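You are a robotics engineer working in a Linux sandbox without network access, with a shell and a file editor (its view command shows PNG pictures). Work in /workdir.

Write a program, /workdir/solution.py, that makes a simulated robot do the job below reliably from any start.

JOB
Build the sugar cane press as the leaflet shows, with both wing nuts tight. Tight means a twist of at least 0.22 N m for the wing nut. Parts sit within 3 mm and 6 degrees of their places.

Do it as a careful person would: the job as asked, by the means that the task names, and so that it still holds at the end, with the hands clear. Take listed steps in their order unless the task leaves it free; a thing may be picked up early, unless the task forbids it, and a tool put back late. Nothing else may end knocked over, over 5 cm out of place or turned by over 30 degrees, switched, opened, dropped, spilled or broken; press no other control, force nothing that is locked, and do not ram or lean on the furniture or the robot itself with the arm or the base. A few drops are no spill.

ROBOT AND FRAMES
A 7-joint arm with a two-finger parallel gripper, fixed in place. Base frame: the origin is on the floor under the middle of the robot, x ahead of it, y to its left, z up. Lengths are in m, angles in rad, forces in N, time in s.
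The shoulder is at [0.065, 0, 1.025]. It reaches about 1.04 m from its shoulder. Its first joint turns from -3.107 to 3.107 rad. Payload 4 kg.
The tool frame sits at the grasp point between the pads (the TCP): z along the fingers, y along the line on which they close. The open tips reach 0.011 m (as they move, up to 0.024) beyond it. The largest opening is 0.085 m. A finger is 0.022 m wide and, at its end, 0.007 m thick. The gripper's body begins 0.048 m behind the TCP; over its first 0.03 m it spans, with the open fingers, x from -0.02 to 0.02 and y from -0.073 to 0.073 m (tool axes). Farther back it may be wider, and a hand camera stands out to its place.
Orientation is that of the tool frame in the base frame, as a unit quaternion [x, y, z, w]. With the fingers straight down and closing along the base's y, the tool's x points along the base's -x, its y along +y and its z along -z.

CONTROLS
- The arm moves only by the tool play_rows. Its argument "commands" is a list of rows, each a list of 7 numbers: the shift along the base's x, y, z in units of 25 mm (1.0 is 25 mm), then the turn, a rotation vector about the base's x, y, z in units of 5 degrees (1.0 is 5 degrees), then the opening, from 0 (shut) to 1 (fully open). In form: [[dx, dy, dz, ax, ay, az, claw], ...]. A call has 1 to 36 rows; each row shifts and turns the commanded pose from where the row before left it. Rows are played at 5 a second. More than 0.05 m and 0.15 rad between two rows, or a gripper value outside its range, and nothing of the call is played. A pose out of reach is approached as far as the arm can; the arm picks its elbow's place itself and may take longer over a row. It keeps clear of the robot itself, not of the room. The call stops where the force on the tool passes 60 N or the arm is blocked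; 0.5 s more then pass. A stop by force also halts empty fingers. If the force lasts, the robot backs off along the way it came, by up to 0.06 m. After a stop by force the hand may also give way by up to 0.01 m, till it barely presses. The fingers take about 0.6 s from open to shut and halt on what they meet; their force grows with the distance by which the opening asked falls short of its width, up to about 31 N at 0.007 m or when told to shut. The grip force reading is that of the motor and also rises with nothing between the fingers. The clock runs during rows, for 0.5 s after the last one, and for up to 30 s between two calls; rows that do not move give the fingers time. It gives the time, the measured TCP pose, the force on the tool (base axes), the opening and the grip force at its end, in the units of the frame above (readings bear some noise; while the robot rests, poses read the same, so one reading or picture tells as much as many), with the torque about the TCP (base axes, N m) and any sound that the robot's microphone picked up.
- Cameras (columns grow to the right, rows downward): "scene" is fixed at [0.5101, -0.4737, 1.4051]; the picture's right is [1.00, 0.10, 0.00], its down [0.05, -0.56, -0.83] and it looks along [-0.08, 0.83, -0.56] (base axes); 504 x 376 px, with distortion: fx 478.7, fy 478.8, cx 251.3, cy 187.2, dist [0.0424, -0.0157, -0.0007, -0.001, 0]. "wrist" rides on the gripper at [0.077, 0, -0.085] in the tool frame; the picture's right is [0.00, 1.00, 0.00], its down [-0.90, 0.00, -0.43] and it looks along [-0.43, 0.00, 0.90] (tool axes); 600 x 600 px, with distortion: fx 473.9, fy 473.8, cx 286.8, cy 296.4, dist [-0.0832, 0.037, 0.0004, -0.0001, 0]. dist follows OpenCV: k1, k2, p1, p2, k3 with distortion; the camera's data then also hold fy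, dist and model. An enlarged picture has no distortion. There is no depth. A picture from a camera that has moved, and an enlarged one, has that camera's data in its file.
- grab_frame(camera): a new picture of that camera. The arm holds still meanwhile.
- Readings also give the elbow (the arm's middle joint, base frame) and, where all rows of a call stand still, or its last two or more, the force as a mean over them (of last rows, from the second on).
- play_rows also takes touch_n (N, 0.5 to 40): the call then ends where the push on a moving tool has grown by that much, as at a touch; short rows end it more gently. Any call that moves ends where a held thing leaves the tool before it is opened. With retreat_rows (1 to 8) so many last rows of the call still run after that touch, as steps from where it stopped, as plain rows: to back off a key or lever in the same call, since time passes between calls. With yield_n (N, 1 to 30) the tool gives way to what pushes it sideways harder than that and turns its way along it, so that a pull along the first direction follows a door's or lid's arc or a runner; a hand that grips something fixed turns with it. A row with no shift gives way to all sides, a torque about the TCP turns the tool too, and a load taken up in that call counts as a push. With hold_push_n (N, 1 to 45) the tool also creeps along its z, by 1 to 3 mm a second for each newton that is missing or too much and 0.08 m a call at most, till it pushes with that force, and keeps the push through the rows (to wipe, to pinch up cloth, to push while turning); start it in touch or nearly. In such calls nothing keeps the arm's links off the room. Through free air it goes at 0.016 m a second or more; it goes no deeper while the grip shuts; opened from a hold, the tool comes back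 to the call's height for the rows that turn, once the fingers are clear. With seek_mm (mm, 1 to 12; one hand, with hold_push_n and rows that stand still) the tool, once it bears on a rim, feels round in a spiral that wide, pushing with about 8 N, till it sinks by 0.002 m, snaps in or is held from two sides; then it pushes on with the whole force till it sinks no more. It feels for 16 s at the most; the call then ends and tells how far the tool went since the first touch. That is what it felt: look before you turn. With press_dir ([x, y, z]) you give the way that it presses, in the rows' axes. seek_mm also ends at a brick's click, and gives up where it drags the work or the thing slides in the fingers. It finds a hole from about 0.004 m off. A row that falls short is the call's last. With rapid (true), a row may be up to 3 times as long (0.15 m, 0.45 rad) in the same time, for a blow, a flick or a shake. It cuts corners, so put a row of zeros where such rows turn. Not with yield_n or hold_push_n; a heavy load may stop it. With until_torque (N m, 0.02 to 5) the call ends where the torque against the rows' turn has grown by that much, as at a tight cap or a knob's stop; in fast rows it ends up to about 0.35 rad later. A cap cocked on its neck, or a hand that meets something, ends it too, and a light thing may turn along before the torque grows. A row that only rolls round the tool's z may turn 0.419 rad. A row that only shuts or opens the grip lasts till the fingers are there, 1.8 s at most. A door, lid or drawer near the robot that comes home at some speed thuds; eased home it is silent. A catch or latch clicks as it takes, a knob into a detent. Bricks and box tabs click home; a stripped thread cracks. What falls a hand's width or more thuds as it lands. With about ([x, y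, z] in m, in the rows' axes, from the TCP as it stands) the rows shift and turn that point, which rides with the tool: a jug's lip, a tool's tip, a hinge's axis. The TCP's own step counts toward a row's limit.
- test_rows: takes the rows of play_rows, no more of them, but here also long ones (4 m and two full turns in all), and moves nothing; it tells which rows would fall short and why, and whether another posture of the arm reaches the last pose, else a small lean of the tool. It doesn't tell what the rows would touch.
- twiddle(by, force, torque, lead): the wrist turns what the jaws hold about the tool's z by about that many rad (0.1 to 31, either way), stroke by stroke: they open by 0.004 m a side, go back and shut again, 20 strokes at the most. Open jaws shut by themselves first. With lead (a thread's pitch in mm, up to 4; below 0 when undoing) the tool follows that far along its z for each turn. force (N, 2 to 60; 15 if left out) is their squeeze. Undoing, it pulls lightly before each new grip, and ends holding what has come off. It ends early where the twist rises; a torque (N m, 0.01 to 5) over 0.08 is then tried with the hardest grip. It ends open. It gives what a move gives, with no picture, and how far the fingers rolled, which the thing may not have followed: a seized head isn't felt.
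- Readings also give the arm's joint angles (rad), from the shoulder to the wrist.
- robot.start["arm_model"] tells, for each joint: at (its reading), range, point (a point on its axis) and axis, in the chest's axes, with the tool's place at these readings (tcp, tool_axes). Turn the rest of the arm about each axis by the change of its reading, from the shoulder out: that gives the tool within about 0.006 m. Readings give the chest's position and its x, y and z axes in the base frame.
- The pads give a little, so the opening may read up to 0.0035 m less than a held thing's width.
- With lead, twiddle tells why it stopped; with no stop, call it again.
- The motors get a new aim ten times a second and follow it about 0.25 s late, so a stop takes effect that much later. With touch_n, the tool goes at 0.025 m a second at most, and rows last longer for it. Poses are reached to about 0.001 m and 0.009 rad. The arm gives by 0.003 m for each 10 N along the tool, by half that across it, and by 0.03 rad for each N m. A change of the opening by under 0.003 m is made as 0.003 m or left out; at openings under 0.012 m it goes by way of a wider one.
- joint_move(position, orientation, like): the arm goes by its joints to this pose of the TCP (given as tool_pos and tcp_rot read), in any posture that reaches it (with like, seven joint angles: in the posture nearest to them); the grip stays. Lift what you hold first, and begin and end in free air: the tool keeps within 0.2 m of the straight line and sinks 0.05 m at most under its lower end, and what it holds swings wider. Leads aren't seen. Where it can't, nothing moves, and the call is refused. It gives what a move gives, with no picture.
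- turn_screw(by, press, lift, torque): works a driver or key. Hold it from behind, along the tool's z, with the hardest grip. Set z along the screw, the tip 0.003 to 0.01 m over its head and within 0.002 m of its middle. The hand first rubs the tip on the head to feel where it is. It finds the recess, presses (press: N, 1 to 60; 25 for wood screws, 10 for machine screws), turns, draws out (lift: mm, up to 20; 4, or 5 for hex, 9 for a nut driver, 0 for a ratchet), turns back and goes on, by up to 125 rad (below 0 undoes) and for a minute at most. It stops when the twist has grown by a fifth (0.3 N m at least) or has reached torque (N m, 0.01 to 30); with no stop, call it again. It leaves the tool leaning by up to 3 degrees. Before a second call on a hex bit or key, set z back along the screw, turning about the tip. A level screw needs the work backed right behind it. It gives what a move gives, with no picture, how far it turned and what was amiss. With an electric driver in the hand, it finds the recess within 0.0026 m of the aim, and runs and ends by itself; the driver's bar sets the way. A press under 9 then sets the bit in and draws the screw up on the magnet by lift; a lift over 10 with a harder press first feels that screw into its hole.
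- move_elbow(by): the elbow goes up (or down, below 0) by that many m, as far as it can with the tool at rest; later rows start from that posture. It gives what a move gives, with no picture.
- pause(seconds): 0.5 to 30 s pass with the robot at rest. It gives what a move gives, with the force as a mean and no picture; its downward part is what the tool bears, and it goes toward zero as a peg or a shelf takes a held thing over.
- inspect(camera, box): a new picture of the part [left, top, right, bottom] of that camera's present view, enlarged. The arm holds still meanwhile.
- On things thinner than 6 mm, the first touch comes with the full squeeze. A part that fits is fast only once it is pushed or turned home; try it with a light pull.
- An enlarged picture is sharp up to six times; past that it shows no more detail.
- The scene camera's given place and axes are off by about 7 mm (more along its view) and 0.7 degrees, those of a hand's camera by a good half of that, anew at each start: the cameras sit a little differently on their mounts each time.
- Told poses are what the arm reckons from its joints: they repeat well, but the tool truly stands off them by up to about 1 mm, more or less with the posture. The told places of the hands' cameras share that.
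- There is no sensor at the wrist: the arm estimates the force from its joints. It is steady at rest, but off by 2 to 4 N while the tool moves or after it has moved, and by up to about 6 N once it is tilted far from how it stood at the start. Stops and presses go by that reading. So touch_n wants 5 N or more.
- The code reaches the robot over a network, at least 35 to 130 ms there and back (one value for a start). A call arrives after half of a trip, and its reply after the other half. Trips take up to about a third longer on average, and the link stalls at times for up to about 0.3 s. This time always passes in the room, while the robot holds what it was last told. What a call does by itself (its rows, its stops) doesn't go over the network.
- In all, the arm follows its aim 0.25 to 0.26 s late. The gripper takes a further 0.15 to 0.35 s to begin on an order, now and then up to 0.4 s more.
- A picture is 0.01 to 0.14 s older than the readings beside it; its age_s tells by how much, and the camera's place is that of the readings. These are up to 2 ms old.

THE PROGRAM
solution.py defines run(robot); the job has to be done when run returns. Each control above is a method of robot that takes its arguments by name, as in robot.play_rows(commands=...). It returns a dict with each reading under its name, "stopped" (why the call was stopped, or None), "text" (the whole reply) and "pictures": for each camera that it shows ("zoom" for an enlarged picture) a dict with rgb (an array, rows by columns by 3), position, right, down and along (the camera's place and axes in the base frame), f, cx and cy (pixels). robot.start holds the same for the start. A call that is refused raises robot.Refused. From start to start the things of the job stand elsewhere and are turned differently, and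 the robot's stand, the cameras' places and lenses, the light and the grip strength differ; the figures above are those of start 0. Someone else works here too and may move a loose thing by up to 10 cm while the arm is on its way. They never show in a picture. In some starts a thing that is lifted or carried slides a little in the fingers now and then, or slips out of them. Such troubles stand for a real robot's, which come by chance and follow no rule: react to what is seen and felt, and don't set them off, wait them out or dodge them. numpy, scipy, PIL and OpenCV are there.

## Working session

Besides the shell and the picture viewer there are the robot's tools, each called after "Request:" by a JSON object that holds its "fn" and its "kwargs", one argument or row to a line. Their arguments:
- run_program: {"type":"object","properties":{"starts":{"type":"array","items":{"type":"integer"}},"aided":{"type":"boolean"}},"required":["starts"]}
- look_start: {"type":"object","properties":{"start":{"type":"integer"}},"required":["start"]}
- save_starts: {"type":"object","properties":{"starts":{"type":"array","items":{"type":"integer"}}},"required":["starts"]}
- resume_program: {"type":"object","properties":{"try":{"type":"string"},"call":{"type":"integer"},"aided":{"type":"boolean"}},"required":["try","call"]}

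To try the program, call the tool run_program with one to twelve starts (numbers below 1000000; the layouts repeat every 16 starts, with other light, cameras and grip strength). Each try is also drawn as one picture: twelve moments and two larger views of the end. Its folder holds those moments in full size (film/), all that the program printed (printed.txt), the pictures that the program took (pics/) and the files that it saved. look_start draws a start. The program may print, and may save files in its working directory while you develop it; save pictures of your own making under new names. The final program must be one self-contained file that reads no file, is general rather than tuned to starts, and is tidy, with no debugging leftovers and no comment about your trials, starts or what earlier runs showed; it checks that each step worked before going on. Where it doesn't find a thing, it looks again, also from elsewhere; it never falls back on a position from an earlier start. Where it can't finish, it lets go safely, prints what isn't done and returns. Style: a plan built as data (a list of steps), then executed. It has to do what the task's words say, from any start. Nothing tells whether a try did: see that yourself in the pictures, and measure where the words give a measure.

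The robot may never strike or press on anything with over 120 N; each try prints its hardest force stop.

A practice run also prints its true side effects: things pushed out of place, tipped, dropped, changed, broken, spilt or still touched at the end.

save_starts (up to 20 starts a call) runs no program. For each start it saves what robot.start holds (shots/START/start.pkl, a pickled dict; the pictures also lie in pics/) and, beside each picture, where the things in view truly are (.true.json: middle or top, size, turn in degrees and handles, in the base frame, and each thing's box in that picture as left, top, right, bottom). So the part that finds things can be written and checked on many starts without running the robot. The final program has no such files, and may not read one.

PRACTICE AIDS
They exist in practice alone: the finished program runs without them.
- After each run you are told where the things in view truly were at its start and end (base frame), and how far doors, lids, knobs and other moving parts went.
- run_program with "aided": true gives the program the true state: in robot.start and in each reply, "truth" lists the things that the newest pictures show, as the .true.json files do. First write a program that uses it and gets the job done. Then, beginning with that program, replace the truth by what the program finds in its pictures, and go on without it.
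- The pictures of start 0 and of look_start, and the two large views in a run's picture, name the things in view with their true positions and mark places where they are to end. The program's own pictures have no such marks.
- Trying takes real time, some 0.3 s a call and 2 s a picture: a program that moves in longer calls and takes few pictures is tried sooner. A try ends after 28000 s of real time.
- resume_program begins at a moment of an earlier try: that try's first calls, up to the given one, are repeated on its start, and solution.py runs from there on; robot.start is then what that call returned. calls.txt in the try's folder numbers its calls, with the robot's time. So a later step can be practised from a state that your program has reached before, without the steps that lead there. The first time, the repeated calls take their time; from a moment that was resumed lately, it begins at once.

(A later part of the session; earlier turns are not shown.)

```bash
cd /workdir && cat src/00_head.py src/10_geometry.py src/20_shapes.py
```

```text
"""Builds the sugar cane press as its leaflet shows."""
from collections import Counter
from contextlib import contextmanager, suppress
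from copy import copy
from functools import cached_property, lru_cache
from heapq import heapify, heappop, heappush
from itertools import product
from typing import NamedTuple

import cv2
import numpy as np
from scipy.optimize import least_squares
from scipy.spatial.transform import Rotation

# ---------------------------------------------------------------- geometry
MM = 0.001
DEG = np.pi / 180
EYE = np.eye(3)
UP = EYE[2]
DOWN = np.diag([-1.0, 1.0, -1.0])
inv = np.linalg.inv
norm = np.linalg.norm


def rot(vector):
    return cv2.Rodrigues(np.array(vector, float))[0]


def rx(angle):
    return rot([angle, 0, 0])


def ry(angle):
    return rot([0, angle, 0])


def rz(angle):
    return rot([0, 0, angle])


def rotvec(R):
    return Rotation.from_matrix(R[:3, :3]).as_rotvec()


def pose(t=(0, 0, 0), R=EYE):
    T = np.eye(4)
    T[:3, :3], T[:3, 3] = R, t
    return T


def mean_pose(poses):
    poses = np.array(poses)
    return pose(poses[:, :3, 3].mean(0), Rotation.from_matrix(poses[:, :3, :3]).mean().as_matrix())


def apply(T, points):
    return np.asarray(points, float) @ T[:3, :3].T + T[:3, 3]


def apply_each(poses, points):
    return points @ poses[:, :3, :3].transpose(0, 2, 1) + poses[:, None, :3, 3]


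def shifted(T, by):
    return pose(T[:3, 3] + by, T[:3, :3])


def turned(T, R, about):
    return pose(R @ (T[:3, 3] - about) + about, R @ T[:3, :3])


def unit(v):
    return v / np.maximum(norm(v, axis=-1, keepdims=True), 1e-12)


def wrap(angle, period=2 * np.pi):
    return (angle + period / 2) % period - period / 2


def yaw_of(T):
    return np.arctan2(T[1, 0] - T[0, 1], T[0, 0] + T[1, 1])


def tilt_of(T):
    return np.arccos(np.clip(T[2, 2], -1, 1))


def between(a, b):
    return np.arccos(np.clip(a @ b, -1, 1))


def swing(a, b, most=np.pi):
    """The shortest rotation that takes direction a to direction b, or toward it by that much at most."""
    return rot(unit(np.cross(a, b)) * min(between(a, b), most))


def circle(r, x=0.0, y=0.0, n=40):
    a = np.arange(n) * 2 * np.pi / n
    return np.c_[x + r * np.cos(a), y + r * np.sin(a)]


def rect(w, h, x=0.0, y=0.0):
    return np.array([[-w, -h], [w, -h], [w, h], [-w, h]]) / 2 + [x, y]


def along_loop(loop, step):
    """Points about a step apart on a closed line, and the line's direction at each."""
    ends = np.roll(loop, -1, 0)
    counts = np.maximum(1, np.round(norm(ends - loop, axis=1) / step + 0.0137)).astype(int)
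    side = np.repeat(np.arange(len(loop)), counts)
    share = np.concatenate([(np.arange(n) + 0.5) / n for n in counts])[:, None]
    return loop[side] + share * (ends - loop)[side], unit(ends - loop)[side]


class Solid:
    """A body made from a flat figure. Given in mm, kept in m."""

    def __init__(self, loops, low, high, frame):
        self.loops = [np.array(loop, float) * MM for loop in loops]
        self.low, self.high = np.array(low) * MM, np.array(high) * MM
        self.frame = pose(frame[:3, 3] * MM, frame[:3, :3])
        self.into = inv(self.frame)

    @cached_property
    def field(self):
        corner = self.loops[0].min(0)
        cell = max(np.ptp(self.loops[0], axis=0).max() / 400, 0.08 * MM)
        corner = corner - 30 * cell
        size = ((self.loops[0].max(0) - corner) / cell).astype(int) + 30
        mask = np.zeros(size[::-1], np.uint8)
        cv2.fillPoly(mask, [np.round((p - corner) / cell * 16).astype(np.int32) for p in self.loops], 1, shift=4)
        signed = cv2.distanceTransform(1 - mask, cv2.DIST_L2, 5) - cv2.distanceTransform(mask, cv2.DIST_L2, 5)
        return corner, cell, size, (signed + mask * 1.5) * cell

    def flat_distance(self, u, v):
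        corner, cell, size, signed = self.field
        u, v = (u - corner[0]) / cell + 0.5, (v - corner[1]) / cell + 0.5
        i, j = np.clip(u, 0, size[0] - 1), np.clip(v, 0, size[1] - 1)
        inner = signed[j.astype(int), i.astype(int)]
        return np.maximum(inner, 0.7 * inner) + cell * np.hypot(u - i, v - j)

    def hides(self, points, eye):
        """Which of the points are out of sight of the eye because of this body."""
        p = apply(self.into, points)
        ray = unit(apply(self.into, eye) - p)
        ray[np.abs(ray) < 1e-9] = 1e-9
        a, b = (self.low - p) / ray, (self.high - p) / ray
        enter, leave = np.maximum(np.minimum(a, b).max(1), 0.4 * MM), np.maximum(a, b).min(1)
        hidden = leave > enter
        if hidden.any():
            t = enter[hidden, None] + (leave - enter)[hidden, None] * np.linspace(0.1, 0.99, 14) ** 1.7
            hidden[hidden] = self.distance(p[hidden, None] + t[..., None] * ray[hidden, None]).min(1) < -0.1 * MM
        return hidden


class Slab(Solid):
    """An outline with holes, drawn out along z."""

    def __init__(self, outline, z0, z1, holes=(), frame=pose()):
        outline = np.array(outline, float)
        super().__init__([outline, *holes], [*outline.min(0), z0], [*outline.max(0), z1], frame)

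    def distance(self, p):
        side = self.flat_distance(p[..., 0], p[..., 1])
        end = np.maximum(self.low[2] - p[..., 2], p[..., 2] - self.high[2])
        return np.where((side > 0) & (end > 0), np.hypot(side, end), np.maximum(side, end))

    def edges(self, step):
        z0, z1 = self.low[2], self.high[2]
        n = max(1, round((z1 - z0) / step + 0.0137))
        for loop in self.loops:
            p, t = along_loop(loop, step)
            for z in (z0, z1):
                yield np.c_[p, np.full(len(p), z)], np.c_[t, np.zeros(len(p))]
            if len(loop) < 16:
                z = z0 + (np.arange(n) + 0.5) / n * (z1 - z0)
                yield np.c_[np.repeat(loop, n, 0), np.tile(z, len(loop))], np.tile(UP, (n * len(loop), 1))

    def limbs(self, eye, step):
        return []


class Lathe(Solid):
    """A profile of (radius, z) points, spun about z."""

    def __init__(self, profile, frame=pose()):
        self.profile = np.array(profile, float)
        r, z = self.profile.T
        figure = np.c_[np.where(r == 0, -3, r), z]
        super().__init__([figure], [-r.max(), -r.max(), z.min()], [r.max(), r.max(), z.max()], frame)
        self.profile *= MM

    def distance(self, p):
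        return self.flat_distance(np.hypot(p[..., 0], p[..., 1]), p[..., 2])

    def edges(self, step):
        for r, z in self.profile[self.profile[:, 0] > 0]:
            c = circle(1, n=max(16, round(2 * np.pi * r / step)))
            yield np.c_[c * r, np.full(len(c), z)], np.c_[-c[:, 1], c[:, 0], np.zeros(len(c))]

    def limbs(self, eye, step):
        """The outlines of the round sides, which shift with the eye."""
        for (r0, z0), (r1, z1) in zip(self.profile, self.profile[1:]):
            if r0 == r1 and z1 > z0 and norm(eye[:2]) > 1.5 * r0:
                n = max(2, round((z1 - z0) / step + 0.0137))
                z = z0 + (np.arange(n) + 0.5) / n * (z1 - z0)
                for side in (1, -1):
                    a = np.arctan2(eye[1], eye[0]) + side * np.arccos(r0 / norm(eye[:2]))
                    yield np.c_[np.full(n, r0 * np.cos(a)), np.full(n, r0 * np.sin(a)), z], np.tile(UP, (n, 1))


def box(x0, x1, y0, y1, z0, z1):
    return Slab(rect(x1 - x0, y1 - y0, (x0 + x1) / 2, (y0 + y1) / 2), z0, z1)


class Shape:
    """Solids that make up one rigid part."""

    def __init__(self, solids, step, folds=1):
        self.solids, self.step, self.folds = solids, step * MM, folds
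        self.points, self.tangents = self.gather(lambda s: s.edges(self.step))
        self.low, self.high = self.points.min(0), self.points.max(0)
        self.middle = (self.low + self.high) / 2
        self.radius = norm(self.points - self.middle, axis=1).max()

    def gather(self, lines_of):
        lines = [(apply(s.frame, p), t @ s.frame[:3, :3].T) for s in self.solids for p, t in lines_of(s)]
        return [np.concatenate([np.zeros((0, 3))] + [line[k] for line in lines]) for k in (0, 1)]

    def lines(self, eye):
        p, t = self.gather(lambda s: s.limbs(apply(s.into, eye), self.step))
        return np.r_[self.points, p], np.r_[self.tangents, t]

    def distance(self, points):
        return np.min([s.distance(apply(s.into, points)) for s in self.solids], 0)

    def hides(self, points, eye):
        hidden = np.zeros(len(points), bool)
        for s in self.solids:
            hidden[~hidden] = s.hides(points[~hidden], eye)
        return hidden


class Thing:
    """A shape at a place."""

    def __init__(self, kind, T, shape=None):
        self.kind, self.T, self.shape = kind, T, shape or SHAPES[kind]
        self.score, self.merit = 0.0, 1.0

    @property
    def middle(self):
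        return apply(self.T, self.shape.middle)

    @property
    def points(self):
        return apply(self.T, self.shape.points)

    def distance(self, points):
        return self.shape.distance(apply(inv(self.T), points))

    def hides(self, points, eye):
        into = inv(self.T)
        return self.shape.hides(apply(into, points), apply(into, eye))


# ---------------------------------------------------------------- the kit and the hand (mm)
KING, LEFT, RIGHT = (0, 15.55), (-31.11, -15.55), (31.11, -15.55)
AXLES, STUDS = (KING, LEFT, RIGHT), ((-92, 0), (92, 0))


def gear_outline():
    angles = (np.arange(16)[:, None] * 22.5 + [-7.7, -2.45, 2.45, 7.7]).ravel() * DEG
    return np.tile([19, 24.35, 24.35, 19], 16)[:, None] * np.c_[np.cos(angles), np.sin(angles)]


def plate_outline():
    half = [(106, 15), (52, 15), (52, 34), (-52, 34), (-52, 15), (-106, 15)]
    return half + [(-x, -y) for x, y in half]


def peg(x, y, *profile):
    return Lathe([(0, profile[0][1]), *profile, (0, profile[-1][1])], pose([x, y, 0]))


WING = [(7.1, 2.3), (12, 4), (19, 14), (17.9, 21.6), (12, 21.6), (6.6, 11.9)]
BORES = [circle(10.8, *at) for at in AXLES]
SHAPES = {
    "base": Shape([box(-125, 125, -62, 62, 0, 7.9), Slab(rect(223.4, 111.8), 7.9, 32.4, [rect(131.8, 100)]),
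                   Slab(rect(131.8, 100), 7.9, 28.6, BORES), box(-11, 11, -82, -56, 24, 31)]
                  + [peg(*at, (9.5, 32.4), (9.5, 99.2), (3.9, 99.5), (3.9, 124.5), (3, 125.7)) for at in STUDS], 3),
    "bush": Shape([Lathe([(7.3, 0), (9.2, 0), (10.4, 1.2), (10.4, 11.6), (15, 11.6), (15, 19.6), (8.85, 19.6),
                          (7.3, 18.1)])], 1.5, 0),
    "roller": Shape([peg(0, 0, (5.5, 0), (7, 1.5), (7, 18.2), (20.5, 18.2), (20.5, 77.9), (7, 77.9), (7, 98.8)),
                     Slab(rect(9.4, 9.4), 99.8, 127.7)], 2, 4),
    "plate": Shape([Slab(plate_outline(), 0, 12, BORES + [circle(4.63, *at, 20) for at in STUDS])], 3),
    "nut": Shape([Lathe([(4.3, 0), (8.45, 0), (8.45, 11.9), (4.3, 11.9)])]
                 + [Slab(WING, -1.65, 1.65, frame=pose(R=rz(a) @ rx(np.pi / 2))) for a in (0, np.pi)], 1.2, 2),
    "gear": Shape([Slab(gear_outline(), 0, 12, [rect(10.23, 10.23)])], 1.5, 4),
    "bar": Shape([box(-124, 124, -8.8, 8.8, 20, 30), peg(0, 0, (13, 0), (13, 20))]
                 + [peg(x, 0, (10.9, 30), (10.9, 65), (6, 70)) for x in (-113, 113)], 3, 2),
    "board": Shape([box(-430, 430, -170, 170, -12, 0)], 8, 2),
    "leaflet": Shape([Slab(rect(420, 304, 0, 152), -3, 0, frame=pose(R=rx(61 * DEG))), box(-210, 210, 8, 175, 0, 2)], 8),
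    "holders": Shape([Slab(rect(32.4, 192, -200, -20), 0, 20, [circle(7.4, -200, y, 20) for y in (-100, -20, 60)]),
                      box(-86, -74, -131, -99, 0, 20), box(74, 86, -131, -99, 0, 20), box(-74, 74, -99, -91, 0, 8),
                      box(190, 350, 101, 129, 0, 8)], 4),
}


def open_fingers():
    """The pads of the wide open hand and their backs, in the tool frame."""
    half = np.r_[[[11, -26.4]], circle(4.6, 6.4, 6.4, 12)[:4]]
    return Shape([Slab(np.r_[half, half[::-1] * [-1, 1]], *sorted(side * np.array(layer)), frame=pose(R=rx(np.pi / 2)))
                  for side in (1, -1) for layer in ((42.7, 44.2), (44.2, 49.3))], 1)


def fingertip(gap):
    """How far the tips reach beyond the TCP at this opening."""
    return np.interp(gap, [0.013, 0.030, 0.047, 0.068, 0.085], [0.0243, 0.0237, 0.022, 0.0173, 0.011])


def hand_boxes(gap):
    """The hand in the tool frame, as boxes: four for the fingers, two for their links, then the knuckles and the rest."""
    g, tip = gap / 2 / MM, fingertip(gap) / MM
    right = [(-11, 11, g, g + 7.5, tip - 38, tip), (-8, 8, g + 7.5, g + 14, tip - 40, tip - 7),
             (-14, 14, g, g + 31, tip - 60, tip - 39)]
    pairs = [b for x0, x1, y0, y1, z0, z1 in right for b in ((x0, x1, y0, y1, z0, z1), (x0, x1, -y1, -y0, z0, z1))]
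    return pairs + [(-20, 20, -73, 73, -106, tip - 59), (-56, -32, -16, 16, -124, -87), (66, 100, -20, 20, -140, -87),
                    (30, 79, -45, 45, -172, -140), (-42, 42, -42, 42, -350, -106)]


@lru_cache(None)
def hand_shape(gap_mm):
    """What the fingers and the palm hide from the hand camera."""
    fingers = [box(*(np.array(b) + [-1, 1, -0.3, 0.3, -1, 1])) for b in hand_boxes(gap_mm * MM)[:6]]
    return Shape(fingers + [box(-20, 20, -40, 40, -106, -48)], 50)


@lru_cache(None)
def hand_points(gap_mm, coarse=1):
    """Points on the hand's skin, and the room that each one needs."""
    points, room = [], []
    for n, limits in enumerate(hand_boxes(gap_mm * MM)):
        step = coarse * (4.5 if n < 4 else 9 if n < 6 else 16)
        axes = [np.linspace(a, b, int((b - a) / step) + 2) for a, b in np.reshape(limits, (3, 2))]
        grid = np.stack(np.meshgrid(*axes, indexing="ij"), -1)
        if n == 6:
            grid[..., 1] *= np.interp(limits[5] - grid[..., 2], [0, 30], [31 + gap_mm / 2, 66 + gap_mm / 12]) / 73
        skin = np.ones(grid.shape[:3], bool)
        skin[1:-1, 1:-1, 1:-1] = False
        points.append(grid[skin] * MM)
        room.append(np.full(skin.sum(), 0 if n < 4 else 3 * MM if n < 6 else 7 * MM))
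    return np.concatenate(points), np.concatenate(room)
```

```bash
cd /workdir && cat src/30_vision.py src/40_arm.py src/50_bench.py
```

```text
# ---------------------------------------------------------------- fitting shapes to pictures
GREY, GREENISH, GREEN, WOOD, RED, BRASS = range(6)
BOARD_CHROMA = (-0.33, -0.19)


def chroma(rgb):
    """Red and blue relative to green, and brightness, all as logarithms."""
    image = np.log(cv2.GaussianBlur(rgb.astype(np.float32), (0, 0), 1.0) + 6)
    return image[..., 0] - image[..., 1], image[..., 2] - image[..., 1], image.mean(-1)


class Camera:
    """How a camera truly sits, relative to its told place, and its colour cast."""

    def __init__(self):
        self.error, self.cast = pose(), np.zeros(2)

    def balance(self, view):
        red, blue, _ = chroma(view.rgb)
        green = np.maximum(red, blue) < -0.07
        if green.mean() > 0.05:
            self.cast = np.array([np.median(red[green]), np.median(blue[green])]) - BOARD_CHROMA


class View:
    """One picture without distortion, and the hand as it stood in it."""

    def __init__(self, picture, camera, hand=None):
        self.rgb, self.camera, self.hand = picture["rgb"], camera, hand
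        self.f, self.centre = picture["f"], np.array([picture["cx"], picture["cy"]])
        axes = Rotation.from_matrix(np.c_[picture["right"], picture["down"], picture["along"]])
        self.told = pose(picture["position"], axes.as_matrix())
        self.levels = {}

    @property
    def T(self):
        return self.told @ self.camera.error

    @property
    def eye(self):
        return self.T[:3, 3]

    @cached_property
    def colours(self):
        red, blue = np.array(chroma(self.rgb)[:2]) - self.camera.cast[:, None, None]
        tests = [(blue < -0.55) & (-blue > 2.3 * red + 0.1) & (red > -0.2), (red > 0.2) & (blue > -0.45 * red),
                 (red > 0.08) & (blue < -0.12), (red < -0.25) & (blue < -0.07), np.maximum(red, blue) < -0.07]
        return np.select(tests, [BRASS, RED, WOOD, GREEN, GREENISH], GREY).astype(np.uint8)

    def covered(self, pixels, things, z):
        """Which of these pixels show one of the things, none of which lies under height z."""
        points, hit = self.on_plane(pixels, z), np.zeros(len(pixels), bool)
        for thing in things:
            hit[~hit] = thing.hides(points[~hit], self.eye)
        return hit

    def project(self, points):
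        p = apply(inv(self.T), points)
        return self.f * p[..., :2] / np.maximum(p[..., 2:], 1e-3) + self.centre

    def on_plane(self, pixels, z):
        T = self.T
        flat = (np.asarray(pixels, float) - self.centre) / self.f
        ray = flat @ T[:3, :2].T + T[:3, 2]
        return T[:3, 3] + ray * (z - T[2, 3]) / np.minimum(ray[..., 2:], -1e-3)

    def shows(self, pixels, margin=3):
        return ((pixels > margin) & (pixels < np.array(self.rgb.shape[1::-1]) - 1 - margin)).all(-1)

    def pixel_size(self, point):
        return max(apply(inv(self.T), point)[2], 0.02) / self.f

    def slopes(self, shrink):
        """The picture's colour slopes along x and y at about that coarseness, and the coarseness used."""
        shrink = 2 ** (max(0, round(2 * np.log2(shrink))) / 2)
        if shrink not in self.levels:
            image = np.log(self.rgb.astype(np.float32) + 25)
            image = cv2.GaussianBlur(image, (0, 0), max(1.0, 0.8 * shrink))
            image = cv2.warpAffine(image, np.eye(2, 3) / shrink, [int(n / shrink) for n in image.shape[1::-1]])
            self.levels[shrink] = [cv2.Sobel(image, -1, *d, scale=1 / 8) for d in ((1, 0), (0, 1))]
        return *self.levels[shrink], shrink

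    def edges_of(self, thing, others=()):
        """Points and directions, in the thing's frame, of those of its edges that this picture shows."""
        eye = self.eye
        own_eye = apply(inv(thing.T), eye)
        p, t = thing.shape.lines(own_eye)
        keep = self.shows(self.project(apply(thing.T, p))) & (np.abs((t * unit(p - own_eye)).sum(1)) < 0.94)
        for other in [thing, self.hand, *others]:
            if other is not None and keep.any():
                keep[keep] = ~other.hides(apply(thing.T, p[keep]), eye)
        return p[keep], t[keep]

    def normals(self, points, tangents):
        pixels = self.project(points)
        along = unit(self.project(points + 0.1 * MM * tangents) - pixels)
        return pixels, np.c_[-along[:, 1], along[:, 0]]


def edge_strength(gx, gy, nx, ny):
    """From 0 to 1: how clear an edge across the direction (nx, ny) is."""
    across, along = norm(gx * nx + gy * ny, axis=-1), norm(gy * nx - gx * ny, axis=-1)
    clear = np.maximum(across - 1.3 * along - 0.004, 0)
    return clear / (clear + 0.025), across


class Trace:
    """The edges that a picture has near the edges of a thing."""
    STEPS = np.arange(-9, 9.1, 0.5)

    def __init__(self, view, thing, reach, others):
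        self.view, self.thing = view, thing
        self.points, tangents = view.edges_of(thing, others)
        gx, gy, self.shrink = view.slopes(reach / 7 / view.pixel_size(thing.middle))
        self.pixels, self.normal = view.normals(apply(thing.T, self.points), tangents @ thing.T[:3, :3].T)
        if len(self.points):
            line = (self.pixels[:, None] / self.shrink + self.STEPS[:, None] * self.normal[:, None]).astype(np.float32)
            gx, gy = (cv2.remap(g, line, None, cv2.INTER_LINEAR) for g in (gx, gy))
            strength, s = edge_strength(gx, gy, self.normal[:, :1, None], self.normal[:, 1:, None])
            before, here, after = s[:, :-2], s[:, 1:-1], s[:, 2:]
            self.strength = strength[:, 1:-1] * ((here >= before) & (here > after))
            self.offset = self.STEPS[1:-1] + 0.25 * (after - before) / np.maximum(2 * here - before - after, 1e-9)

    def match(self, spread):
        """For each point: the distance to its best edge, that edge's weight, and the distance's slope."""
        T = self.view.T
        p = apply(inv(T) @ self.thing.T, self.points)
        flat = p[:, :2] / p[:, 2:]
        moved = ((self.view.f * flat + self.view.centre - self.pixels) * self.normal).sum(1) / self.shrink
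        gaps = self.offset - moved[:, None]
        weights = self.strength * np.exp(-0.5 * np.minimum((gaps / spread) ** 2, 50))
        rows, best = np.arange(len(p)), weights.argmax(1)
        slope = np.c_[self.normal, -(self.normal * flat).sum(1)] * self.view.f / self.shrink / p[:, 2:]
        return gaps[rows, best], weights[rows, best], slope @ T[:3, :3].T


FREE = (0.02, 0.02, 0.02, 0.5, 0.5, 0.5)
LEVEL = (0.02, 0.02, 0.02, 1e-5, 1e-5, 0.5)
SINGLE_VIEW = (0.02, 0.02, 1e-5, 0.5, 0.5, 0.5)
STEADY = (0.02, 0.02, 1e-6, 0.02, 0.02, 0.5)
HELD = (0.25 * MM, 0.25 * MM, 0.25 * MM, 0.01, 0.01, 0.02)
SEATED = (0.02, 0.02, 1e-6, 0.01, 0.01, 0.5)
ON_STUD = (0.2 * MM, 0.2 * MM, 0.02, 1e-3, 1e-3, 0.5)
RESTING = (0.02, 0.02, 1e-6, 1e-5, 1e-5, 0.5)


def fit(thing, views, reaches, others=(), sure=FREE, slips=()):
    """Moves the thing till its edges lie on those of the pictures, and scores the match from 0 to 1.

    reaches: how far off it may be in each round, in mm; sure: how far its shift and turn may stray;
    slips: further ways in which it may have moved, each a shift and a turn.
    """
    start = Thing(thing.kind, thing.T, thing.shape)
    stiffness = inv(np.diag(np.square(sure)) + sum(np.outer(slip, slip) for slip in slips))
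    for reach in reaches:
        traces = [t for t in (Trace(v, thing, reach * MM, others) for v in views) if len(t.points)]
        for spread in (5, 3.5, 2.5, 1.8, 1.3, 1.0):
            H, g = stiffness.copy(), stiffness @ np.r_[start.middle - thing.middle, rotvec(start.T @ inv(thing.T))]
            for trace in traces:
                gap, weight, push = trace.match(spread)
                J = np.c_[push, np.cross(apply(thing.T, trace.points) - thing.middle, push)]
                H += (J.T * weight) @ J / spread ** 2
                g += J.T @ (weight * gap) / spread ** 2
            H += 1e-3 * np.trace((H - stiffness)[:3, :3]) * np.diag(np.repeat([1, thing.shape.radius ** 2], 3))
            if thing.shape.folds == 0:
                H[3:, 3:] += 1e12 * np.outer(thing.T[:3, 2], thing.T[:3, 2])
            step = np.linalg.solve(H, g)
            thing.T = shifted(turned(thing.T, rot(step[3:]), thing.middle), step[:3])
    thing.score = np.concatenate([np.zeros(10)] + [t.match(1.2)[1] for t in traces]).mean()
    return thing


def sight_fingers(mount, views):
    """Where the open fingers seem to be in the tool frame, to a camera that sits as told."""
    views = [copy(view) for view in views]
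    for view in views:
        view.told, view.hand, view.camera = mount, None, Camera()
    return fit(Thing("fingers", pose(), open_fingers()), views, (8, 4, 2, 1, 0.6), sure=(0.02,) * 3 + (0.01,) * 3)


def calibrate(camera, mount, fingers, thing, views):
    """Finds the camera's true seat from the fingers and from pictures of one level thing, which it puts where they agree."""
    cross, clear = np.r_[EYE[:2], -EYE[:2]], fingers.score > 0.5
    camera.error = inv(mount) @ inv(fingers.T) @ mount if clear else pose()
    fit(thing, views, (14, 7, 3), sure=LEVEL)
    seen = [(v.told, inv(v.T) @ fit(Thing(thing.kind, thing.T), [v], (6, 3, 1.5)).T) for v in views]
    marks, tips = thing.shape.middle + thing.shape.radius / 2 * cross, 0.06 * cross
    level = pose(thing.T[:3, 3], rz(yaw_of(thing.T)))

    def poses(x):
        return pose(x[:3], rot(x[3:6])), level @ pose(x[6:9], rz(x[9]))

    def misfit(x):
        error, T = poses(x)
        gaps = [(apply(told @ error @ own, marks) - apply(T, marks)).ravel() / (1 * MM) for told, own in seen]
        gaps.append(clear * (apply(mount @ error @ inv(mount) @ fingers.T, tips) - tips).ravel() / (0.3 * MM))
        return np.concatenate(gaps + [x[:3] / (5 * MM), x[3:6] / (0.3 * DEG)])

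    camera.error, thing.T = poses(least_squares(misfit, np.zeros(10), loss="soft_l1", x_scale=0.01).x)


# ---------------------------------------------------------------- the arm
UPPER_ARM, FOREARM, WRIST = 0.4208, 0.3143, 0.3095
NEAREST, FARTHEST = 0.26, 0.722
OPEN = 0.085
# To keep off the mast on the stand's left: turns of the first joint, and the least lean of the upper arm at each.
MAST = (0.85, 1.15, 1.45, 1.7), (-0.3, 0.42, 0.55, 0.72)


class Trouble(Exception):
    """A step did not work out."""


class Arm:
    """Moves the tool, takes pictures and keeps the latest readings."""

    def __init__(self, robot):
        self.robot, self.state, self.asked_gap = robot, robot.start, OPEN
        points = np.array(robot.start["arm_model"]["point"]) + robot.start["chest position"]
        self.shoulder = np.r_[points[0, :2], points[1, 2]]
        self.lens = robot.start["pictures"]["wrist"]
        self.camera, self.offset = Camera(), pose()
        self.mount = inv(self.reading) @ View(self.lens, self.camera).told
        self.told_mounts = [self.mount]

    @property
    def reading(self):
        return pose(self.state["tool_pos"], Rotation.from_quat(self.state["tcp_rot"]).as_matrix())

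    @property
    def T(self):
        """The tool's pose, made to agree with the camera's place in the latest picture."""
        return self.reading @ self.offset

    @property
    def gap(self):
        return self.state["finger_gap"]

    @property
    def q(self):
        return np.array(self.state["joint angles"])

    def is_at(self, T):
        return norm((self.T - T)[:3, 3]) < 0.01 and norm(rotvec(T @ inv(self.T))) < 0.1

    def wrist(self, T):
        return T[:3, 3] - WRIST * T[:3, 2] - self.shoulder

    def joints(self, T):
        """The joint angles for this pose with the elbow up."""
        w = self.wrist(T)
        q1 = np.arctan2(w[1], w[0])
        q4 = np.arccos(np.clip((w @ w - UPPER_ARM ** 2 - FOREARM ** 2) / (2 * UPPER_ARM * FOREARM), -1, 1))
        q2 = np.arctan2(norm(w[:2]), w[2]) - np.arctan2(FOREARM * np.sin(q4), UPPER_ARM + FOREARM * np.cos(q4))
        M = (rz(q1) @ ry(q2 + q4)).T @ T[:3, :3]
        q5, q6, q7 = -np.arctan2(M[1, 2], M[0, 2]), tilt_of(M), wrap(np.pi - np.arctan2(M[2, 1], -M[2, 0]))
        return np.array([q1, q2, 0, q4, q5, q6, q7])

    def reaches(self, T):
        q = self.joints(T)
        return (NEAREST <= norm(self.wrist(T)) <= FARTHEST and q[1] > np.interp(q[0], *MAST) - 0.01
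                and abs(q[4]) < 1.9 and 0.24 < q[5] < 1.95 and abs(q[6]) < 2.9)

    def within_reach(self, T):
        """The pose, drawn toward the robot or away from it as far as need be."""
        w = self.wrist(T)
        low, high = np.sqrt(np.maximum(np.array([NEAREST + MM, FARTHEST - MM]) ** 2 - w[2] ** 2, 0.04))
        elbow = ry(np.interp(np.arctan2(w[1], w[0]), *MAST)) @ UP * UPPER_ARM
        low = max(low, elbow[0] + np.sqrt(max(FOREARM ** 2 - (w[2] - elbow[2]) ** 2, 0)))
        return shifted(T, np.r_[unit(w[:2]) * np.clip(norm(w[:2]), low, high) - w[:2], 0])

    def leaning(self, T, point, rise):
        """The pose, leant outward about the point if that is needed to reach it and that much above it."""
        for _ in range(2):
            w = self.wrist(T) + UP * rise
            lean = np.clip((norm(w) - FARTHEST + MM) / WRIST, 0, 3 * DEG)
            T = turned(T, rot(unit(np.cross(w, UP)) * lean), point)
        return T

    def ask(self, control, **arguments):
        try:
            return getattr(self.robot, control)(**arguments)
        except self.robot.Refused as refusal:
            raise Trouble(f"the robot refused to {control} ({refusal})") from refusal

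    def call(self, control, **arguments):
        self.state = self.ask(control, **arguments)
        return self.state["stopped"]

    def rows(self, poses, step, turn):
        rows, last = [], self.T
        for T in poses:
            shift, spin = T[:3, 3] - last[:3, 3], rotvec(T @ inv(last))
            n = int(np.ceil(max(norm(shift) / step, norm(spin) / turn, 1e-6)))
            rows += [[*(shift / n / 0.025), *(spin / n / (5 * DEG)), self.asked_gap / OPEN]] * n
            last = T
        return np.array(rows).tolist()

    def follow(self, *poses, step=0.04, turn=0.14, **options):
        """Goes through the poses in straight lines; tells why it was stopped, if it was.

        A careful move that ends pressing on something eases off again.
        """
        rows, ahead = self.rows(poses, step, turn), unit((poses[-1] - self.T)[:3, 3])
        for i in range(0, len(rows), 36):
            if self.call("play_rows", commands=rows[i:i + 36], **options):
                return self.state["stopped"]
        short = (poses[-1] - self.T)[:3, 3] @ ahead
        if "touch_n" in options and short > 1.2 * MM:
            self.call("play_rows", commands=self.rows([shifted(self.T, -ahead * (short - 0.4 * MM))], step, turn))
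        return None

    def jump(self, T):
        """Goes by the joints, which also brings the elbow back up; tells whether it could."""
        try:
            return not self.call("joint_move", position=T[:3, 3].tolist(), like=self.joints(T).tolist(),
                                 orientation=Rotation.from_matrix(T[:3, :3]).as_quat().tolist())
        except Trouble:
            return False

    def roll(self, angle, step, **options):
        """Turns the tool about its own axis; tells why it was stopped, if it was."""
        n = int(np.ceil(abs(angle) / step + 1e-9))
        row = [0, 0, 0, *(self.T[:3, 2] * angle / n / (5 * DEG)).tolist(), self.asked_gap / OPEN]
        return self.call("play_rows", commands=[row] * n, **options)

    def seek(self):
        """Feels round for a hole under the held part, and pushes it in."""
        self.call("play_rows", commands=[[0, 0, 0, 0, 0, 0, self.asked_gap / OPEN]] * 3,
                  hold_push_n=11, seek_mm=4, press_dir=[0, 0, -1])

    def grip(self, gap):
        self.asked_gap = float(np.clip(gap, 0, OPEN))
        self.call("play_rows", commands=[[0, 0, 0, 0, 0, 0, self.asked_gap / OPEN]])

    def look(self, point=None, radius=0.0):
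        """A picture from the hand camera, once the arm has stopped swaying: the whole view, or enlarged round a point."""
        lens, size = self.lens, np.array(self.lens["rgb"].shape[1::-1])
        half, middle = size.min() / 2, size / 2
        if point is not None:
            p = apply(inv(self.T @ self.mount @ self.camera.error), point)
            flat = p[:2] / max(p[2], 0.02)
            r2 = min(flat @ flat, 1.0)
            half = np.clip(lens["f"] * radius / max(p[2], 0.02), size.min() / 12, half)
            middle = lens["f"] * flat * (1 + lens["dist"][0] * r2 + lens["dist"][1] * r2 * r2) + [lens["cx"], lens["cy"]]
            middle = np.clip(middle, half, size - half)
        for waited in (False, True):
            reply = self.ask("inspect", camera="wrist", box=[*(middle - half).tolist(), *(middle + half).tolist()])
            view = View(reply["pictures"]["zoom"], self.camera)
            if waited or norm((view.told - self.reading @ self.mount)[:3, 3]) < 2 * MM:
                break
            self.call("pause", seconds=0.8)
        self.told_mounts.append(inv(self.reading) @ view.told)
        self.offset = self.told_mounts[-1] @ inv(self.mount)
        view.hand = Thing("hand", self.T, hand_shape(round(self.gap / MM)))
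        return view


# ---------------------------------------------------------------- the bench, and ways across it
BOARD_THICKNESS = 0.012
SLACK = {"board": 0.6 * MM, "holders": 2 * MM, "leaflet": 8 * MM, "base": 0.5 * MM}


class Bench:
    """What stands where on the table."""

    def __init__(self, board):
        self.board = board
        self.fixed = [board, Thing("holders", board.T)]
        self.loose, self.built, self.awkward, self.front = [], [], [], 0.25

    @property
    def top(self):
        return self.board.T[2, 3]

    @property
    def things(self):
        return self.fixed + self.built + self.loose

    def around(self, thing):
        """The things that could hide some of this one."""
        return [t for t in self.things if t is not thing and t is not self.board
                and norm(t.middle - thing.middle) < t.shape.radius + thing.shape.radius + 0.1]

    def room(self, points, need=0.0, enough=0.03):
        """How far the points keep from everything, beyond what they need; for several sets of points, one value each."""
        need = np.broadcast_to(need, points.shape[:-1])
        room = np.minimum(enough, points[..., 2] - need - (self.top - BOARD_THICKNESS) - SLACK["board"])
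        low, high = points.reshape(-1, 3).min(0), points.reshape(-1, 3).max(0)
        for thing in self.things:
            if norm(thing.middle - np.clip(thing.middle, low, high)) < thing.shape.radius + need.max() + enough + 0.01:
                extra = need + SLACK.get(thing.kind, 2 * MM if thing in self.loose else 0.5 * MM)
                own = apply(inv(thing.T), points)
                near = np.maximum(thing.shape.low - own, own - thing.shape.high).max(-1) - extra < room
                room[near] = np.minimum(room[near], thing.shape.distance(own[near]) - extra[near])
        return room.min(-1)

    def hand_room(self, T, gap, enough=0.03):
        points, need = hand_points(round(gap / MM))
        return self.room(apply(T, points), need, enough)

    @contextmanager
    def without(self, part):
        self.loose.remove(part)
        try:
            yield
        finally:
            self.loose.append(part)


def lean_and_heading(T):
    lean = swing(-UP, T[:3, 2])
    return rotvec(lean), yaw_of(lean.T @ T[:3, :3] @ DOWN)


def tool_pose(at, heading, lean=(0, 0, 0)):
    return pose(at, rot(lean) @ rz(heading) @ DOWN)


def crossing(arm, start, goal):
    """Poses from the start to the goal, turning whichever way keeps the last joint inside its range."""
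    (lean0, heading0), (lean1, heading1) = lean_and_heading(start), lean_and_heading(goal)
    shift, ways = goal[:3, 3] - start[:3, 3], []
    for turn in wrap(heading1 - heading0) + np.array([0, -2, 2]) * np.pi:
        n = int(max(norm(shift) / 0.036, np.hypot(turn, norm(lean1 - lean0)) / 0.125)) + 1
        way = [arm.within_reach(tool_pose(start[:3, 3] + s * shift, heading0 + s * turn, lean0 + s * (lean1 - lean0)))
               for s in np.linspace(0, 1, n + 1)]
        end = arm.q[6] + wrap(np.diff([arm.joints(T)[6] for T in [arm.T, *way]])).sum()
        ways.append((abs(end), way))
    return min(ways, key=lambda w: w[0])[1]


def column(arm, T, height):
    """Poses from this one straight up to that height, as far as the reach allows."""
    n = int(np.ceil((height - T[2, 3]) / 0.036))
    return [arm.within_reach(shifted(T, UP * (height - T[2, 3]) * i / n)) for i in range(1, n + 1)]


def route(arm, bench, goal, load):
    """The lowest way up, across and down to the goal that keeps the hand and its load clear."""
    start, best = arm.T, (-np.inf, None)
    points, need = hand_points(round(max(arm.gap, arm.asked_gap) / MM))
    points, need = np.r_[points[::2], load], np.r_[need[::2], np.zeros(len(load))]
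    for height in max(start[2, 3], goal[2, 3]) + np.arange(0, 0.33, 0.03):
        up, down = column(arm, start, height), column(arm, goal, height)[::-1]
        way = up + crossing(arm, ([start] + up)[-1], (down + [goal])[0])[1:-1] + down
        spare = 0.0
        for T in way:
            aside = min(norm((T - end)[:2, 3]) + 0.05 * norm(rotvec(T @ inv(end))) for end in (start, goal))
            wanted = min(0.025, 0.5 * aside - 0.004)
            spare = min(spare, bench.room(apply(T, points), need, wanted) - wanted)
        if spare > best[0]:
            best = spare, way + [goal]
        if spare >= 0:
            break
    return best[1]
```

```bash
cd /workdir && cat src/55_grips.py
```

```text
# ---------------------------------------------------------------- choosing grips
class Site(NamedTuple):
    """Where the pads can pinch a part, in mm and degrees."""
    middle: tuple       # midway between the pads
    span: tuple         # from one pad to the other
    length: float       # of the lines of touch, along the part's axis
    depth: float        # how far the tips should pass the middle
    turns: tuple = ()   # at which it repeats round the axis; none for all round
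    cost: float = 0.0


class Rest(NamedTuple):
    """A way in which a part lies on the board, in degrees."""
    tilt: float
    slack: float        # let go this far off it, the part still falls into it
    cost: float = 0.0
    turns: tuple = ()


# A part is fitted by its first site, with the hand along its axis.
SITES = {
    "bush": [Site((0, 0, 15.6), (0, 30, 0), 8, 3), Site((0, 0, 5.5), (0, 20.8, 0), 9, 3, cost=0.5),
             Site((0, 9, 9.8), (0, 0, 19.6), 0, 4, cost=2)],
    "roller": [Site((0, 0, 119), (0, 9.6, 0), 17, 9, (0, 90, 180, 270)), Site((0, 0, 52), (0, 41, 0), 20, 10),
               Site((0, 0, 88), (0, 14, 0), 12, 6, cost=1)],
    "plate": [Site((0, 0, 6), (0, 68, 0), 12, 4, (0, 180))],
    "nut": [Site((0, 0, 17), (37.5, 0, 0), 7, 8.5, (0, 180)), Site((0, 0, 6), (0, 16.9, 0), 10, 3, cost=1),
            Site((0, 6.6, 6), (0, 0, 11.9), 0, 4, cost=0.5), Site((0, 0, 6), (0, 16.9, 11.9), 0, 4, cost=1.5),
            Site((0, 0, 0), (16.9, 0, 0), 0, 2, (0, 180), 2)],
    "gear": [Site((0, 0, 6), (0, 48.1, 0), 12, 3.5, tuple(np.arange(16) * 22.5 + 11.25)),
             Site((0, 15, 6), (0, 0, 12), 0, 5, cost=1)],
    "bar": [Site((0, 0, 25), (0, 18, 0), 10, 4, (0, 180)), Site((26, 0, 25), (0, 0, 10), 0, 6, (0, 180)),
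            Site((0, 0, 7), (26, 0, 0), 10, 4, (0, 180))],
}
RESTS = {
    "bush": [Rest(0, 16), Rest(70, 20, 4)],
    "roller": [Rest(0, 0), Rest(90, 0, 5)],
    "plate": [Rest(0, 0)],
    "nut": [Rest(0, 35), Rest(90, 8, 10, (90, 270)), Rest(123, 36, 20, (90, 270))],
    "gear": [Rest(0, 40)],
    "bar": [Rest(0, 19), Rest(90, 0, 25, (90, 270))],
}
PLAYS = (6 * MM, 4.5 * MM, 3 * MM)
MOST_LEAN = 60 * DEG


class Grip(NamedTuple):
    """The tool's pose in a part's frame, the width between the pads and their play on each side when open."""
    T: np.ndarray
    width: float
    play: float = PLAYS[-1]

    @property
    def opening(self):
        return min(OPEN, self.width + 2 * self.play)


def way_out(T):
    """The direction nearest to straight up in which the open fingers slide off a part."""
    return unit(UP - T[2, 1] * T[:3, 1])


def way_from_under(T):
    """The level shift that draws the lower finger out from under a part; none unless the hand lies on its side."""
    return -unit(T[:3, 2] * [1, 1, 0]) * 0.018 * (abs(T[2, 1]) > 0.45)


def grip_room(arm, bench, part_pose, grip):
    """The room that the hand has in coming to a part, shutting on it and leaving; below zero if it can't."""
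    T = part_pose @ grip.T
    room = 0.01 if arm.reaches(T) and arm.reaches(shifted(T, way_out(T) * 0.015)) else -1.0
    for rise, gap in ((0, grip.opening), (0, grip.width), (0.012, grip.opening), (0.03, grip.opening)):
        if room >= 0:
            room = bench.hand_room(shifted(T, way_out(T) * rise), gap, room)
    return room


def spares(points, gap, play):
    """For each set of points in the tool frame: whether the hand keeps off them as it shuts by that play to that gap."""
    clear, (x, y, z) = True, np.moveaxis(points, -1, 0) / MM
    y = np.abs(y)
    for n, (x0, x1, y0, y1, z0, z1) in enumerate(hand_boxes(gap)):
        if y1 > 0:
            m = 0.8 if n < 4 else 4
            clear &= ~((x > x0 - m) & (x < x1 + m) & (y > y0) & (y < y1 + play / MM) & (z > z0 - m) & (z < z1 + m)).any(-1)
    return clear


def rests(kind, T):
    """With the tool at this pose in a part's frame: the directions that could be up in putting it down, and their costs."""
    back, closing = -T[:3, 2], T[:3, 1]
    for rest in RESTS[kind]:
        for turn in np.array(rest.turns) * DEG if rest.turns else [np.arctan2(back[1], back[0])]:
            for share in (0, 0.5, 1) if rest.slack else (0,):
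                up = rz(turn) @ ry(rest.tilt * DEG) @ UP
                up = swing(up, back, share * rest.slack * DEG) @ up
                if between(up, back) < MOST_LEAN + 12 * DEG * (kind == "bar"):
                    yield 3 + rest.cost + 1.5 * share ** 2 + (between(up, back) / 0.7) ** 2 + 6 * (up @ closing) ** 2, up


class Pinch:
    """The hand, turned in one way, at a site of a part."""

    def __init__(self, arm, part, site, middle, span, R, fitting):
        self.part, self.site, self.middle, self.span, self.fitting = part, site, middle, span, fitting
        self.width, self.effort = abs(span @ R[:, 1]), np.inf
        spot = apply(part.T, middle)
        T = part.T @ pose(middle + R[:, 2] * (site.depth * MM - fingertip(self.width)), R)
        leant = arm.leaning(T, spot, 0.017)
        self.T = inv(part.T) @ leant
        if arm.reaches(leant):
            q, lean, slope = arm.joints(leant), between(leant[:3, 2], -UP), np.arcsin(abs(leant[2, 1]))
            askew, lever = between(unit(span), R[:, 1]) + 3 * between(T[:3, 2], leant[:3, 2]), norm((spot - part.middle)[:2])
            self.effort = (site.cost + (lean / 0.7) ** 2 + (slope / 0.4) ** 2 + (askew / 0.4) ** 2 + lever / 0.012
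                           + 0.08 * abs(q[6] - arm.q[6]) + 0.03 * q[6] ** 2)

    def best_grip(self, arm, bench, up):
        """The best place for the pads, with its cost; up is as in rests, or None for fitting the part."""
        grid = product((0,), np.arange(-5.6, 0.1, 0.7)) if up is None else product(range(-8, 9, 2), np.arange(-5.6, 10, 0.7))
        shifts = np.array([(aside, 0, deeper) for aside, deeper in grid]) * MM
        touches = [self.middle + self.span * side + UP * self.site.length * MM * along
                   for side in (0.5, -0.5) for along in (-0.4, 0, 0.4)]
        touches = apply(inv(self.T), touches) - shifts[:, None]
        inside = np.minimum(11 * MM - np.abs(touches[..., 0]), fingertip(self.width) - touches[..., 2])
        cover = np.clip(inside / (4 * MM), 0, 1).reshape(-1, 2, 3).mean(2).min(1)
        points, need = hand_points(round(self.width / MM), 4)
        hands, body = apply(self.T, points + shifts[:, None]), self.part.shape.points
        good, drop = cover > 0.4, np.zeros(len(shifts))
        if up is not None:
            drop = np.maximum((body @ up).min() - (hands @ up - need).min(1) + 1.5 * MM, 0)
            good &= drop < 1.5 * MM
        good[good] = spares(apply(inv(self.T), body) - shifts[good, None], self.width + 1.8 * MM, PLAYS[0])
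        if good.any():
            room = bench.room(apply(self.part.T, hands[good]), need, 2 * MM)
            costs = (3 * (1 - cover) + norm(shifts, axis=1) / 0.025 + drop / (2 * MM))[good] + 0.8 * (1 - room / (2 * MM))
            for i in [i for i in np.argsort(costs) if room[i] >= 0][:4]:
                for play in PLAYS:
                    grip = Grip(self.T @ pose(shifts[good][i]), self.width, play)
                    T = self.part.T @ grip.T
                    passed = np.array([apply(inv(shifted(T, way_out(T) * d)), self.part.points) for d in (0.008, 0.018, 0.035)])
                    if grip_room(arm, bench, self.part.T, grip) >= 0 and spares(passed, grip.opening - 3 * MM, 3 * MM).all():
                        return costs[i] + (PLAYS[0] - play) / (6 * MM), grip
        return np.inf, None


def pinches(arm, part):
    """The ways in which the hand might pinch the part as it lies."""
    up = part.T[2, :3]
    for site in SITES[part.kind]:
        turns = np.array(site.turns) * DEG if site.turns else np.arctan2(up[1], up[0]) + np.arange(0, 360, 15) * DEG
        for turn, sign in product(turns, (1, -1) if site.span[2] else (1,)):
            middle, span = rz(turn) @ site.middle * MM, rz(turn) @ site.span * sign * MM
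            slope = abs(between(up, unit(span)) - np.pi / 2)
            for skew in np.arange(0, min(slope, 25 * DEG) + 4 * DEG, 8 * DEG) if site.turns or site.span[2] else (0,):
                y = swing(unit(span), unit(span - up * (up @ span)), skew) @ unit(span)
                x = unit(np.cross(UP if abs(y[2]) < 0.5 else up, y))
                for pitch in np.arange(-180, 180, 7.5) * DEG if slope - skew < 33 * DEG else ():
                    R = np.c_[x, y, np.cross(x, y)] @ ry(pitch)
                    fitting = site is SITES[part.kind][0] and pitch == skew == 0
                    if between(R[:, 2], -up) < MOST_LEAN and (fitting or slope - skew < 18 * DEG):
                        yield Pinch(arm, part, site, middle, span, R, fitting)


def seating(arm, bench, kind, seat, grip):
    """Of the seat's alike turns, the one that suits this grip best; None if none does."""
    folds, options, best = SHAPES[kind].folds or 24, [], (np.inf, None)
    for k in range(folds):
        S = seat @ pose(R=rz(2 * np.pi * k / folds))
        q = arm.joints(S @ grip.T)
        options.append((0.1 * abs(q[6] - arm.q[6]) + 0.1 * q[6] ** 2, k, S))
    for cost, _, S in sorted(options):
        if cost < best[0] - 0.1:
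            leant = arm.leaning(S @ grip.T, S[:3, 3], 0.017) @ inv(grip.T)
            room = grip_room(arm, bench, leant, grip._replace(play=PLAYS[-1]))
            if room >= 0:
                sides = apply(S @ grip.T, [[0, side * (grip.width / 2 + 0.012), 0] for side in (1, -1)])
                best = min(best, (cost + 1 - bench.room(sides, enough=0.015) / 0.015, S), key=lambda option: option[0])
    return best[1]


def free_spots(arm, bench, near):
    """Places on the board, with what each costs: the roomy ones within easy reach first."""
    grid = np.stack(np.meshgrid(np.arange(-0.39, 0.4, 0.02), np.arange(-0.125, 0.13, 0.018), 0), -1).reshape(-1, 3)
    spots = apply(bench.board.T, grid)
    floor, funnel = (np.concatenate([np.c_[circle(r, n=16), np.full(16, z)] for r, z in rings]) for rings in
                     ([(0.02, 0.011), (0.04, 0.011)], [(0.012, 0.032), (0.02, 0.06), (0.04, 0.09), (0.05, 0.13)]))
    room = np.minimum(bench.room(spots[:, None] + funnel), 3 * bench.room(spots[:, None] + floor))
    reach = norm((spots - arm.shoulder)[:, :2], axis=1)
    cost = 2 - room / 0.015 + (np.maximum(np.abs(reach - 0.49) - 0.09, 0) / 0.06) ** 2 + 2 * norm(spots - near, axis=1)
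    above = [tool_pose(spot + UP * 0.17 - 0.02 * unit((spot - arm.shoulder) * [1, 1, 0]), 0) for spot in spots]
    cost += np.minimum([norm(arm.within_reach(T) - T) / 0.005 for T in above], 5)
    cost += sum(1.5 * np.exp(-(norm((spots - place)[:, :2], axis=1) / 0.05) ** 2) for place in bench.awkward)
    return [(cost[i], spots[i]) for i in np.argsort(cost)[:90]]


def resting(arm, bench, kind, grip, up, spots):
    """Where on the board to put down a part held by this grip, with that side up; None if there is no place."""
    body, options, grip = SHAPES[kind].points, [], grip._replace(play=PLAYS[-1])
    points, need = hand_points(round(grip.opening / MM), 4)
    rest = pose([*-(swing(up, UP) @ SHAPES[kind].middle)[:2], -(body @ up).min()], swing(up, UP))
    hand = rest @ grip.T
    points, need = np.r_[points, points + way_from_under(hand) @ hand[:3, :3]], np.r_[need, need]
    for (cost, spot), heading in product(spots, np.arange(0, 360, 20) * DEG):
        P = pose(spot, rz(heading)) @ rest
        if arm.reaches(P @ grip.T):
            q = arm.joints(P @ grip.T)
            radial = abs(P[:2, 2] @ unit((spot - arm.shoulder)[:2]))
            options.append((cost + 0.1 * abs(q[6] - arm.q[6]) + 0.05 * q[6] ** 2 + 0.5 * (q[5] - 1.1) ** 2 + radial, P))
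    if not options:
        return None
    costs, poses = map(np.array, zip(*options))
    hands, bodies = apply_each(poses @ grip.T, points), apply_each(poses, body[::len(body) // 100])
    for raised in (hands, bodies):
        raised[..., 2] = np.maximum(raised[..., 2], bench.top + 0.011)
    room = np.minimum(bench.room(hands, need, 0.01), bench.room(bodies, enough=0.01)) - 3 * MM
    order = [i for i in np.argsort(costs - room / 0.004) if room[i] >= 0]
    return next((poses[i] for i in order[:20] if grip_room(arm, bench, shifted(poses[i], UP * 5 * MM), grip) >= 0), None)


def plan_taking(arm, bench, part, seat):
    """A grip for the part, and the side to turn up in putting it down again (None if it can go to the seat at once)."""
    ways = [(pinch.effort + cost, pinch, up) for pinch in pinches(arm, part) if pinch.effort < np.inf
            for cost, up in [*rests(part.kind, pinch.T), *[(0, None)] * int(pinch.fitting and seat is not None)]]
    queue, placeless = [(way[0], n, None) for n, way in enumerate(ways)], Counter()
    heapify(queue)
    with bench.without(part):
        while queue:
            cost, n, grip = heappop(queue)
            _, pinch, up = ways[n]
            if grip is None:
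                extra, grip = pinch.best_grip(arm, bench, up)
                if grip:
                    heappush(queue, (cost + 0.7 * extra, n, grip))
            elif up is None:
                if seating(arm, bench, part.kind, seat, grip) is not None:
                    return grip, None
            else:
                lean = tuple(np.round(4 * up @ grip.T[:3, :2]))
                if placeless[lean] < 3 and resting(arm, bench, part.kind, grip, up, free_spots(arm, bench, part.middle)) is not None:
                    return grip, up
                placeless[lean] += 1
    return None


def rough_grips(part, spot):
    """Ways to shut the fingers anyhow on a part at that spot, down to what it lies on, without swinging a long part round."""
    points, grips = part.points, []
    for pitch, heading in product((0, 25 * DEG), np.arange(0, 360, 15) * DEG):
        tips = pose([*spot[:2], points[:, 2].min() + (3 + 11 * np.sin(pitch)) * MM], rz(heading) @ ry(-pitch) @ DOWN)
        x, y, z = apply(inv(tips), points).T
        if ((np.abs(x) < 7 * MM) & (z < -3 * MM)).any():
            y = y[np.abs(x) < 12 * MM]
            grips.append(Grip(inv(part.T) @ tips @ pose([0, y.min() + np.ptp(y) / 2, -fingertip(np.ptp(y))]), np.ptp(y)))
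    grips.sort(key=lambda grip: grip.width)
    return [grip for grip in grips if grip.width < min(0.07, grips[0].width + (0.008 if part.shape.radius > 0.04 else 1))
            and spares(apply(inv(grip.T), part.shape.points), grip.width + 3 * MM, 1.5 * MM)]


def plan_dragging(arm, bench, part):
    """For a part that is hemmed in: a rough grip, and a level shift that draws it toward more room; or None."""
    points = part.points[::3]
    on_table = points[:, 2].min() < bench.top - BOARD_THICKNESS / 2
    walls = [t for t in bench.things if t is not part and (on_table or t is not bench.board)]

    def bother(shift):
        room = np.mean([min(0.04, *(t.distance(points + share * shift).min() for t in walls)) for share in (0.3, 0.6, 1)])
        end = part.middle + shift
        by_edge = max(0.07 - bench.front - apply(inv(bench.board.T), end)[1], 0)
        known = any(norm(end - place) < 0.025 for place in bench.awkward)
        return 2 * by_edge + 0.03 * known + 0.15 * abs(norm((end - arm.shoulder)[:2]) - 0.49) - room

    shifts = sorted((rz(angle) @ [0.05, 0, 0] for angle in np.arange(0, 360, 15) * DEG), key=bother)[:4]
    spots = sorted([part.middle, *points[::len(points) // 16]], key=lambda spot: norm((spot - part.middle)[:2]))
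    with bench.without(part):
        grips = (grip for spot in spots for grip in rough_grips(part, spot) if grip_room(arm, bench, part.T, grip) >= 0)
        return next(((grip, shift) for grip in grips for shift in shifts
                     if all(grip_room(arm, bench, shifted(part.T, share * shift), grip) >= 0 for share in (0.5, 1))), None)
```

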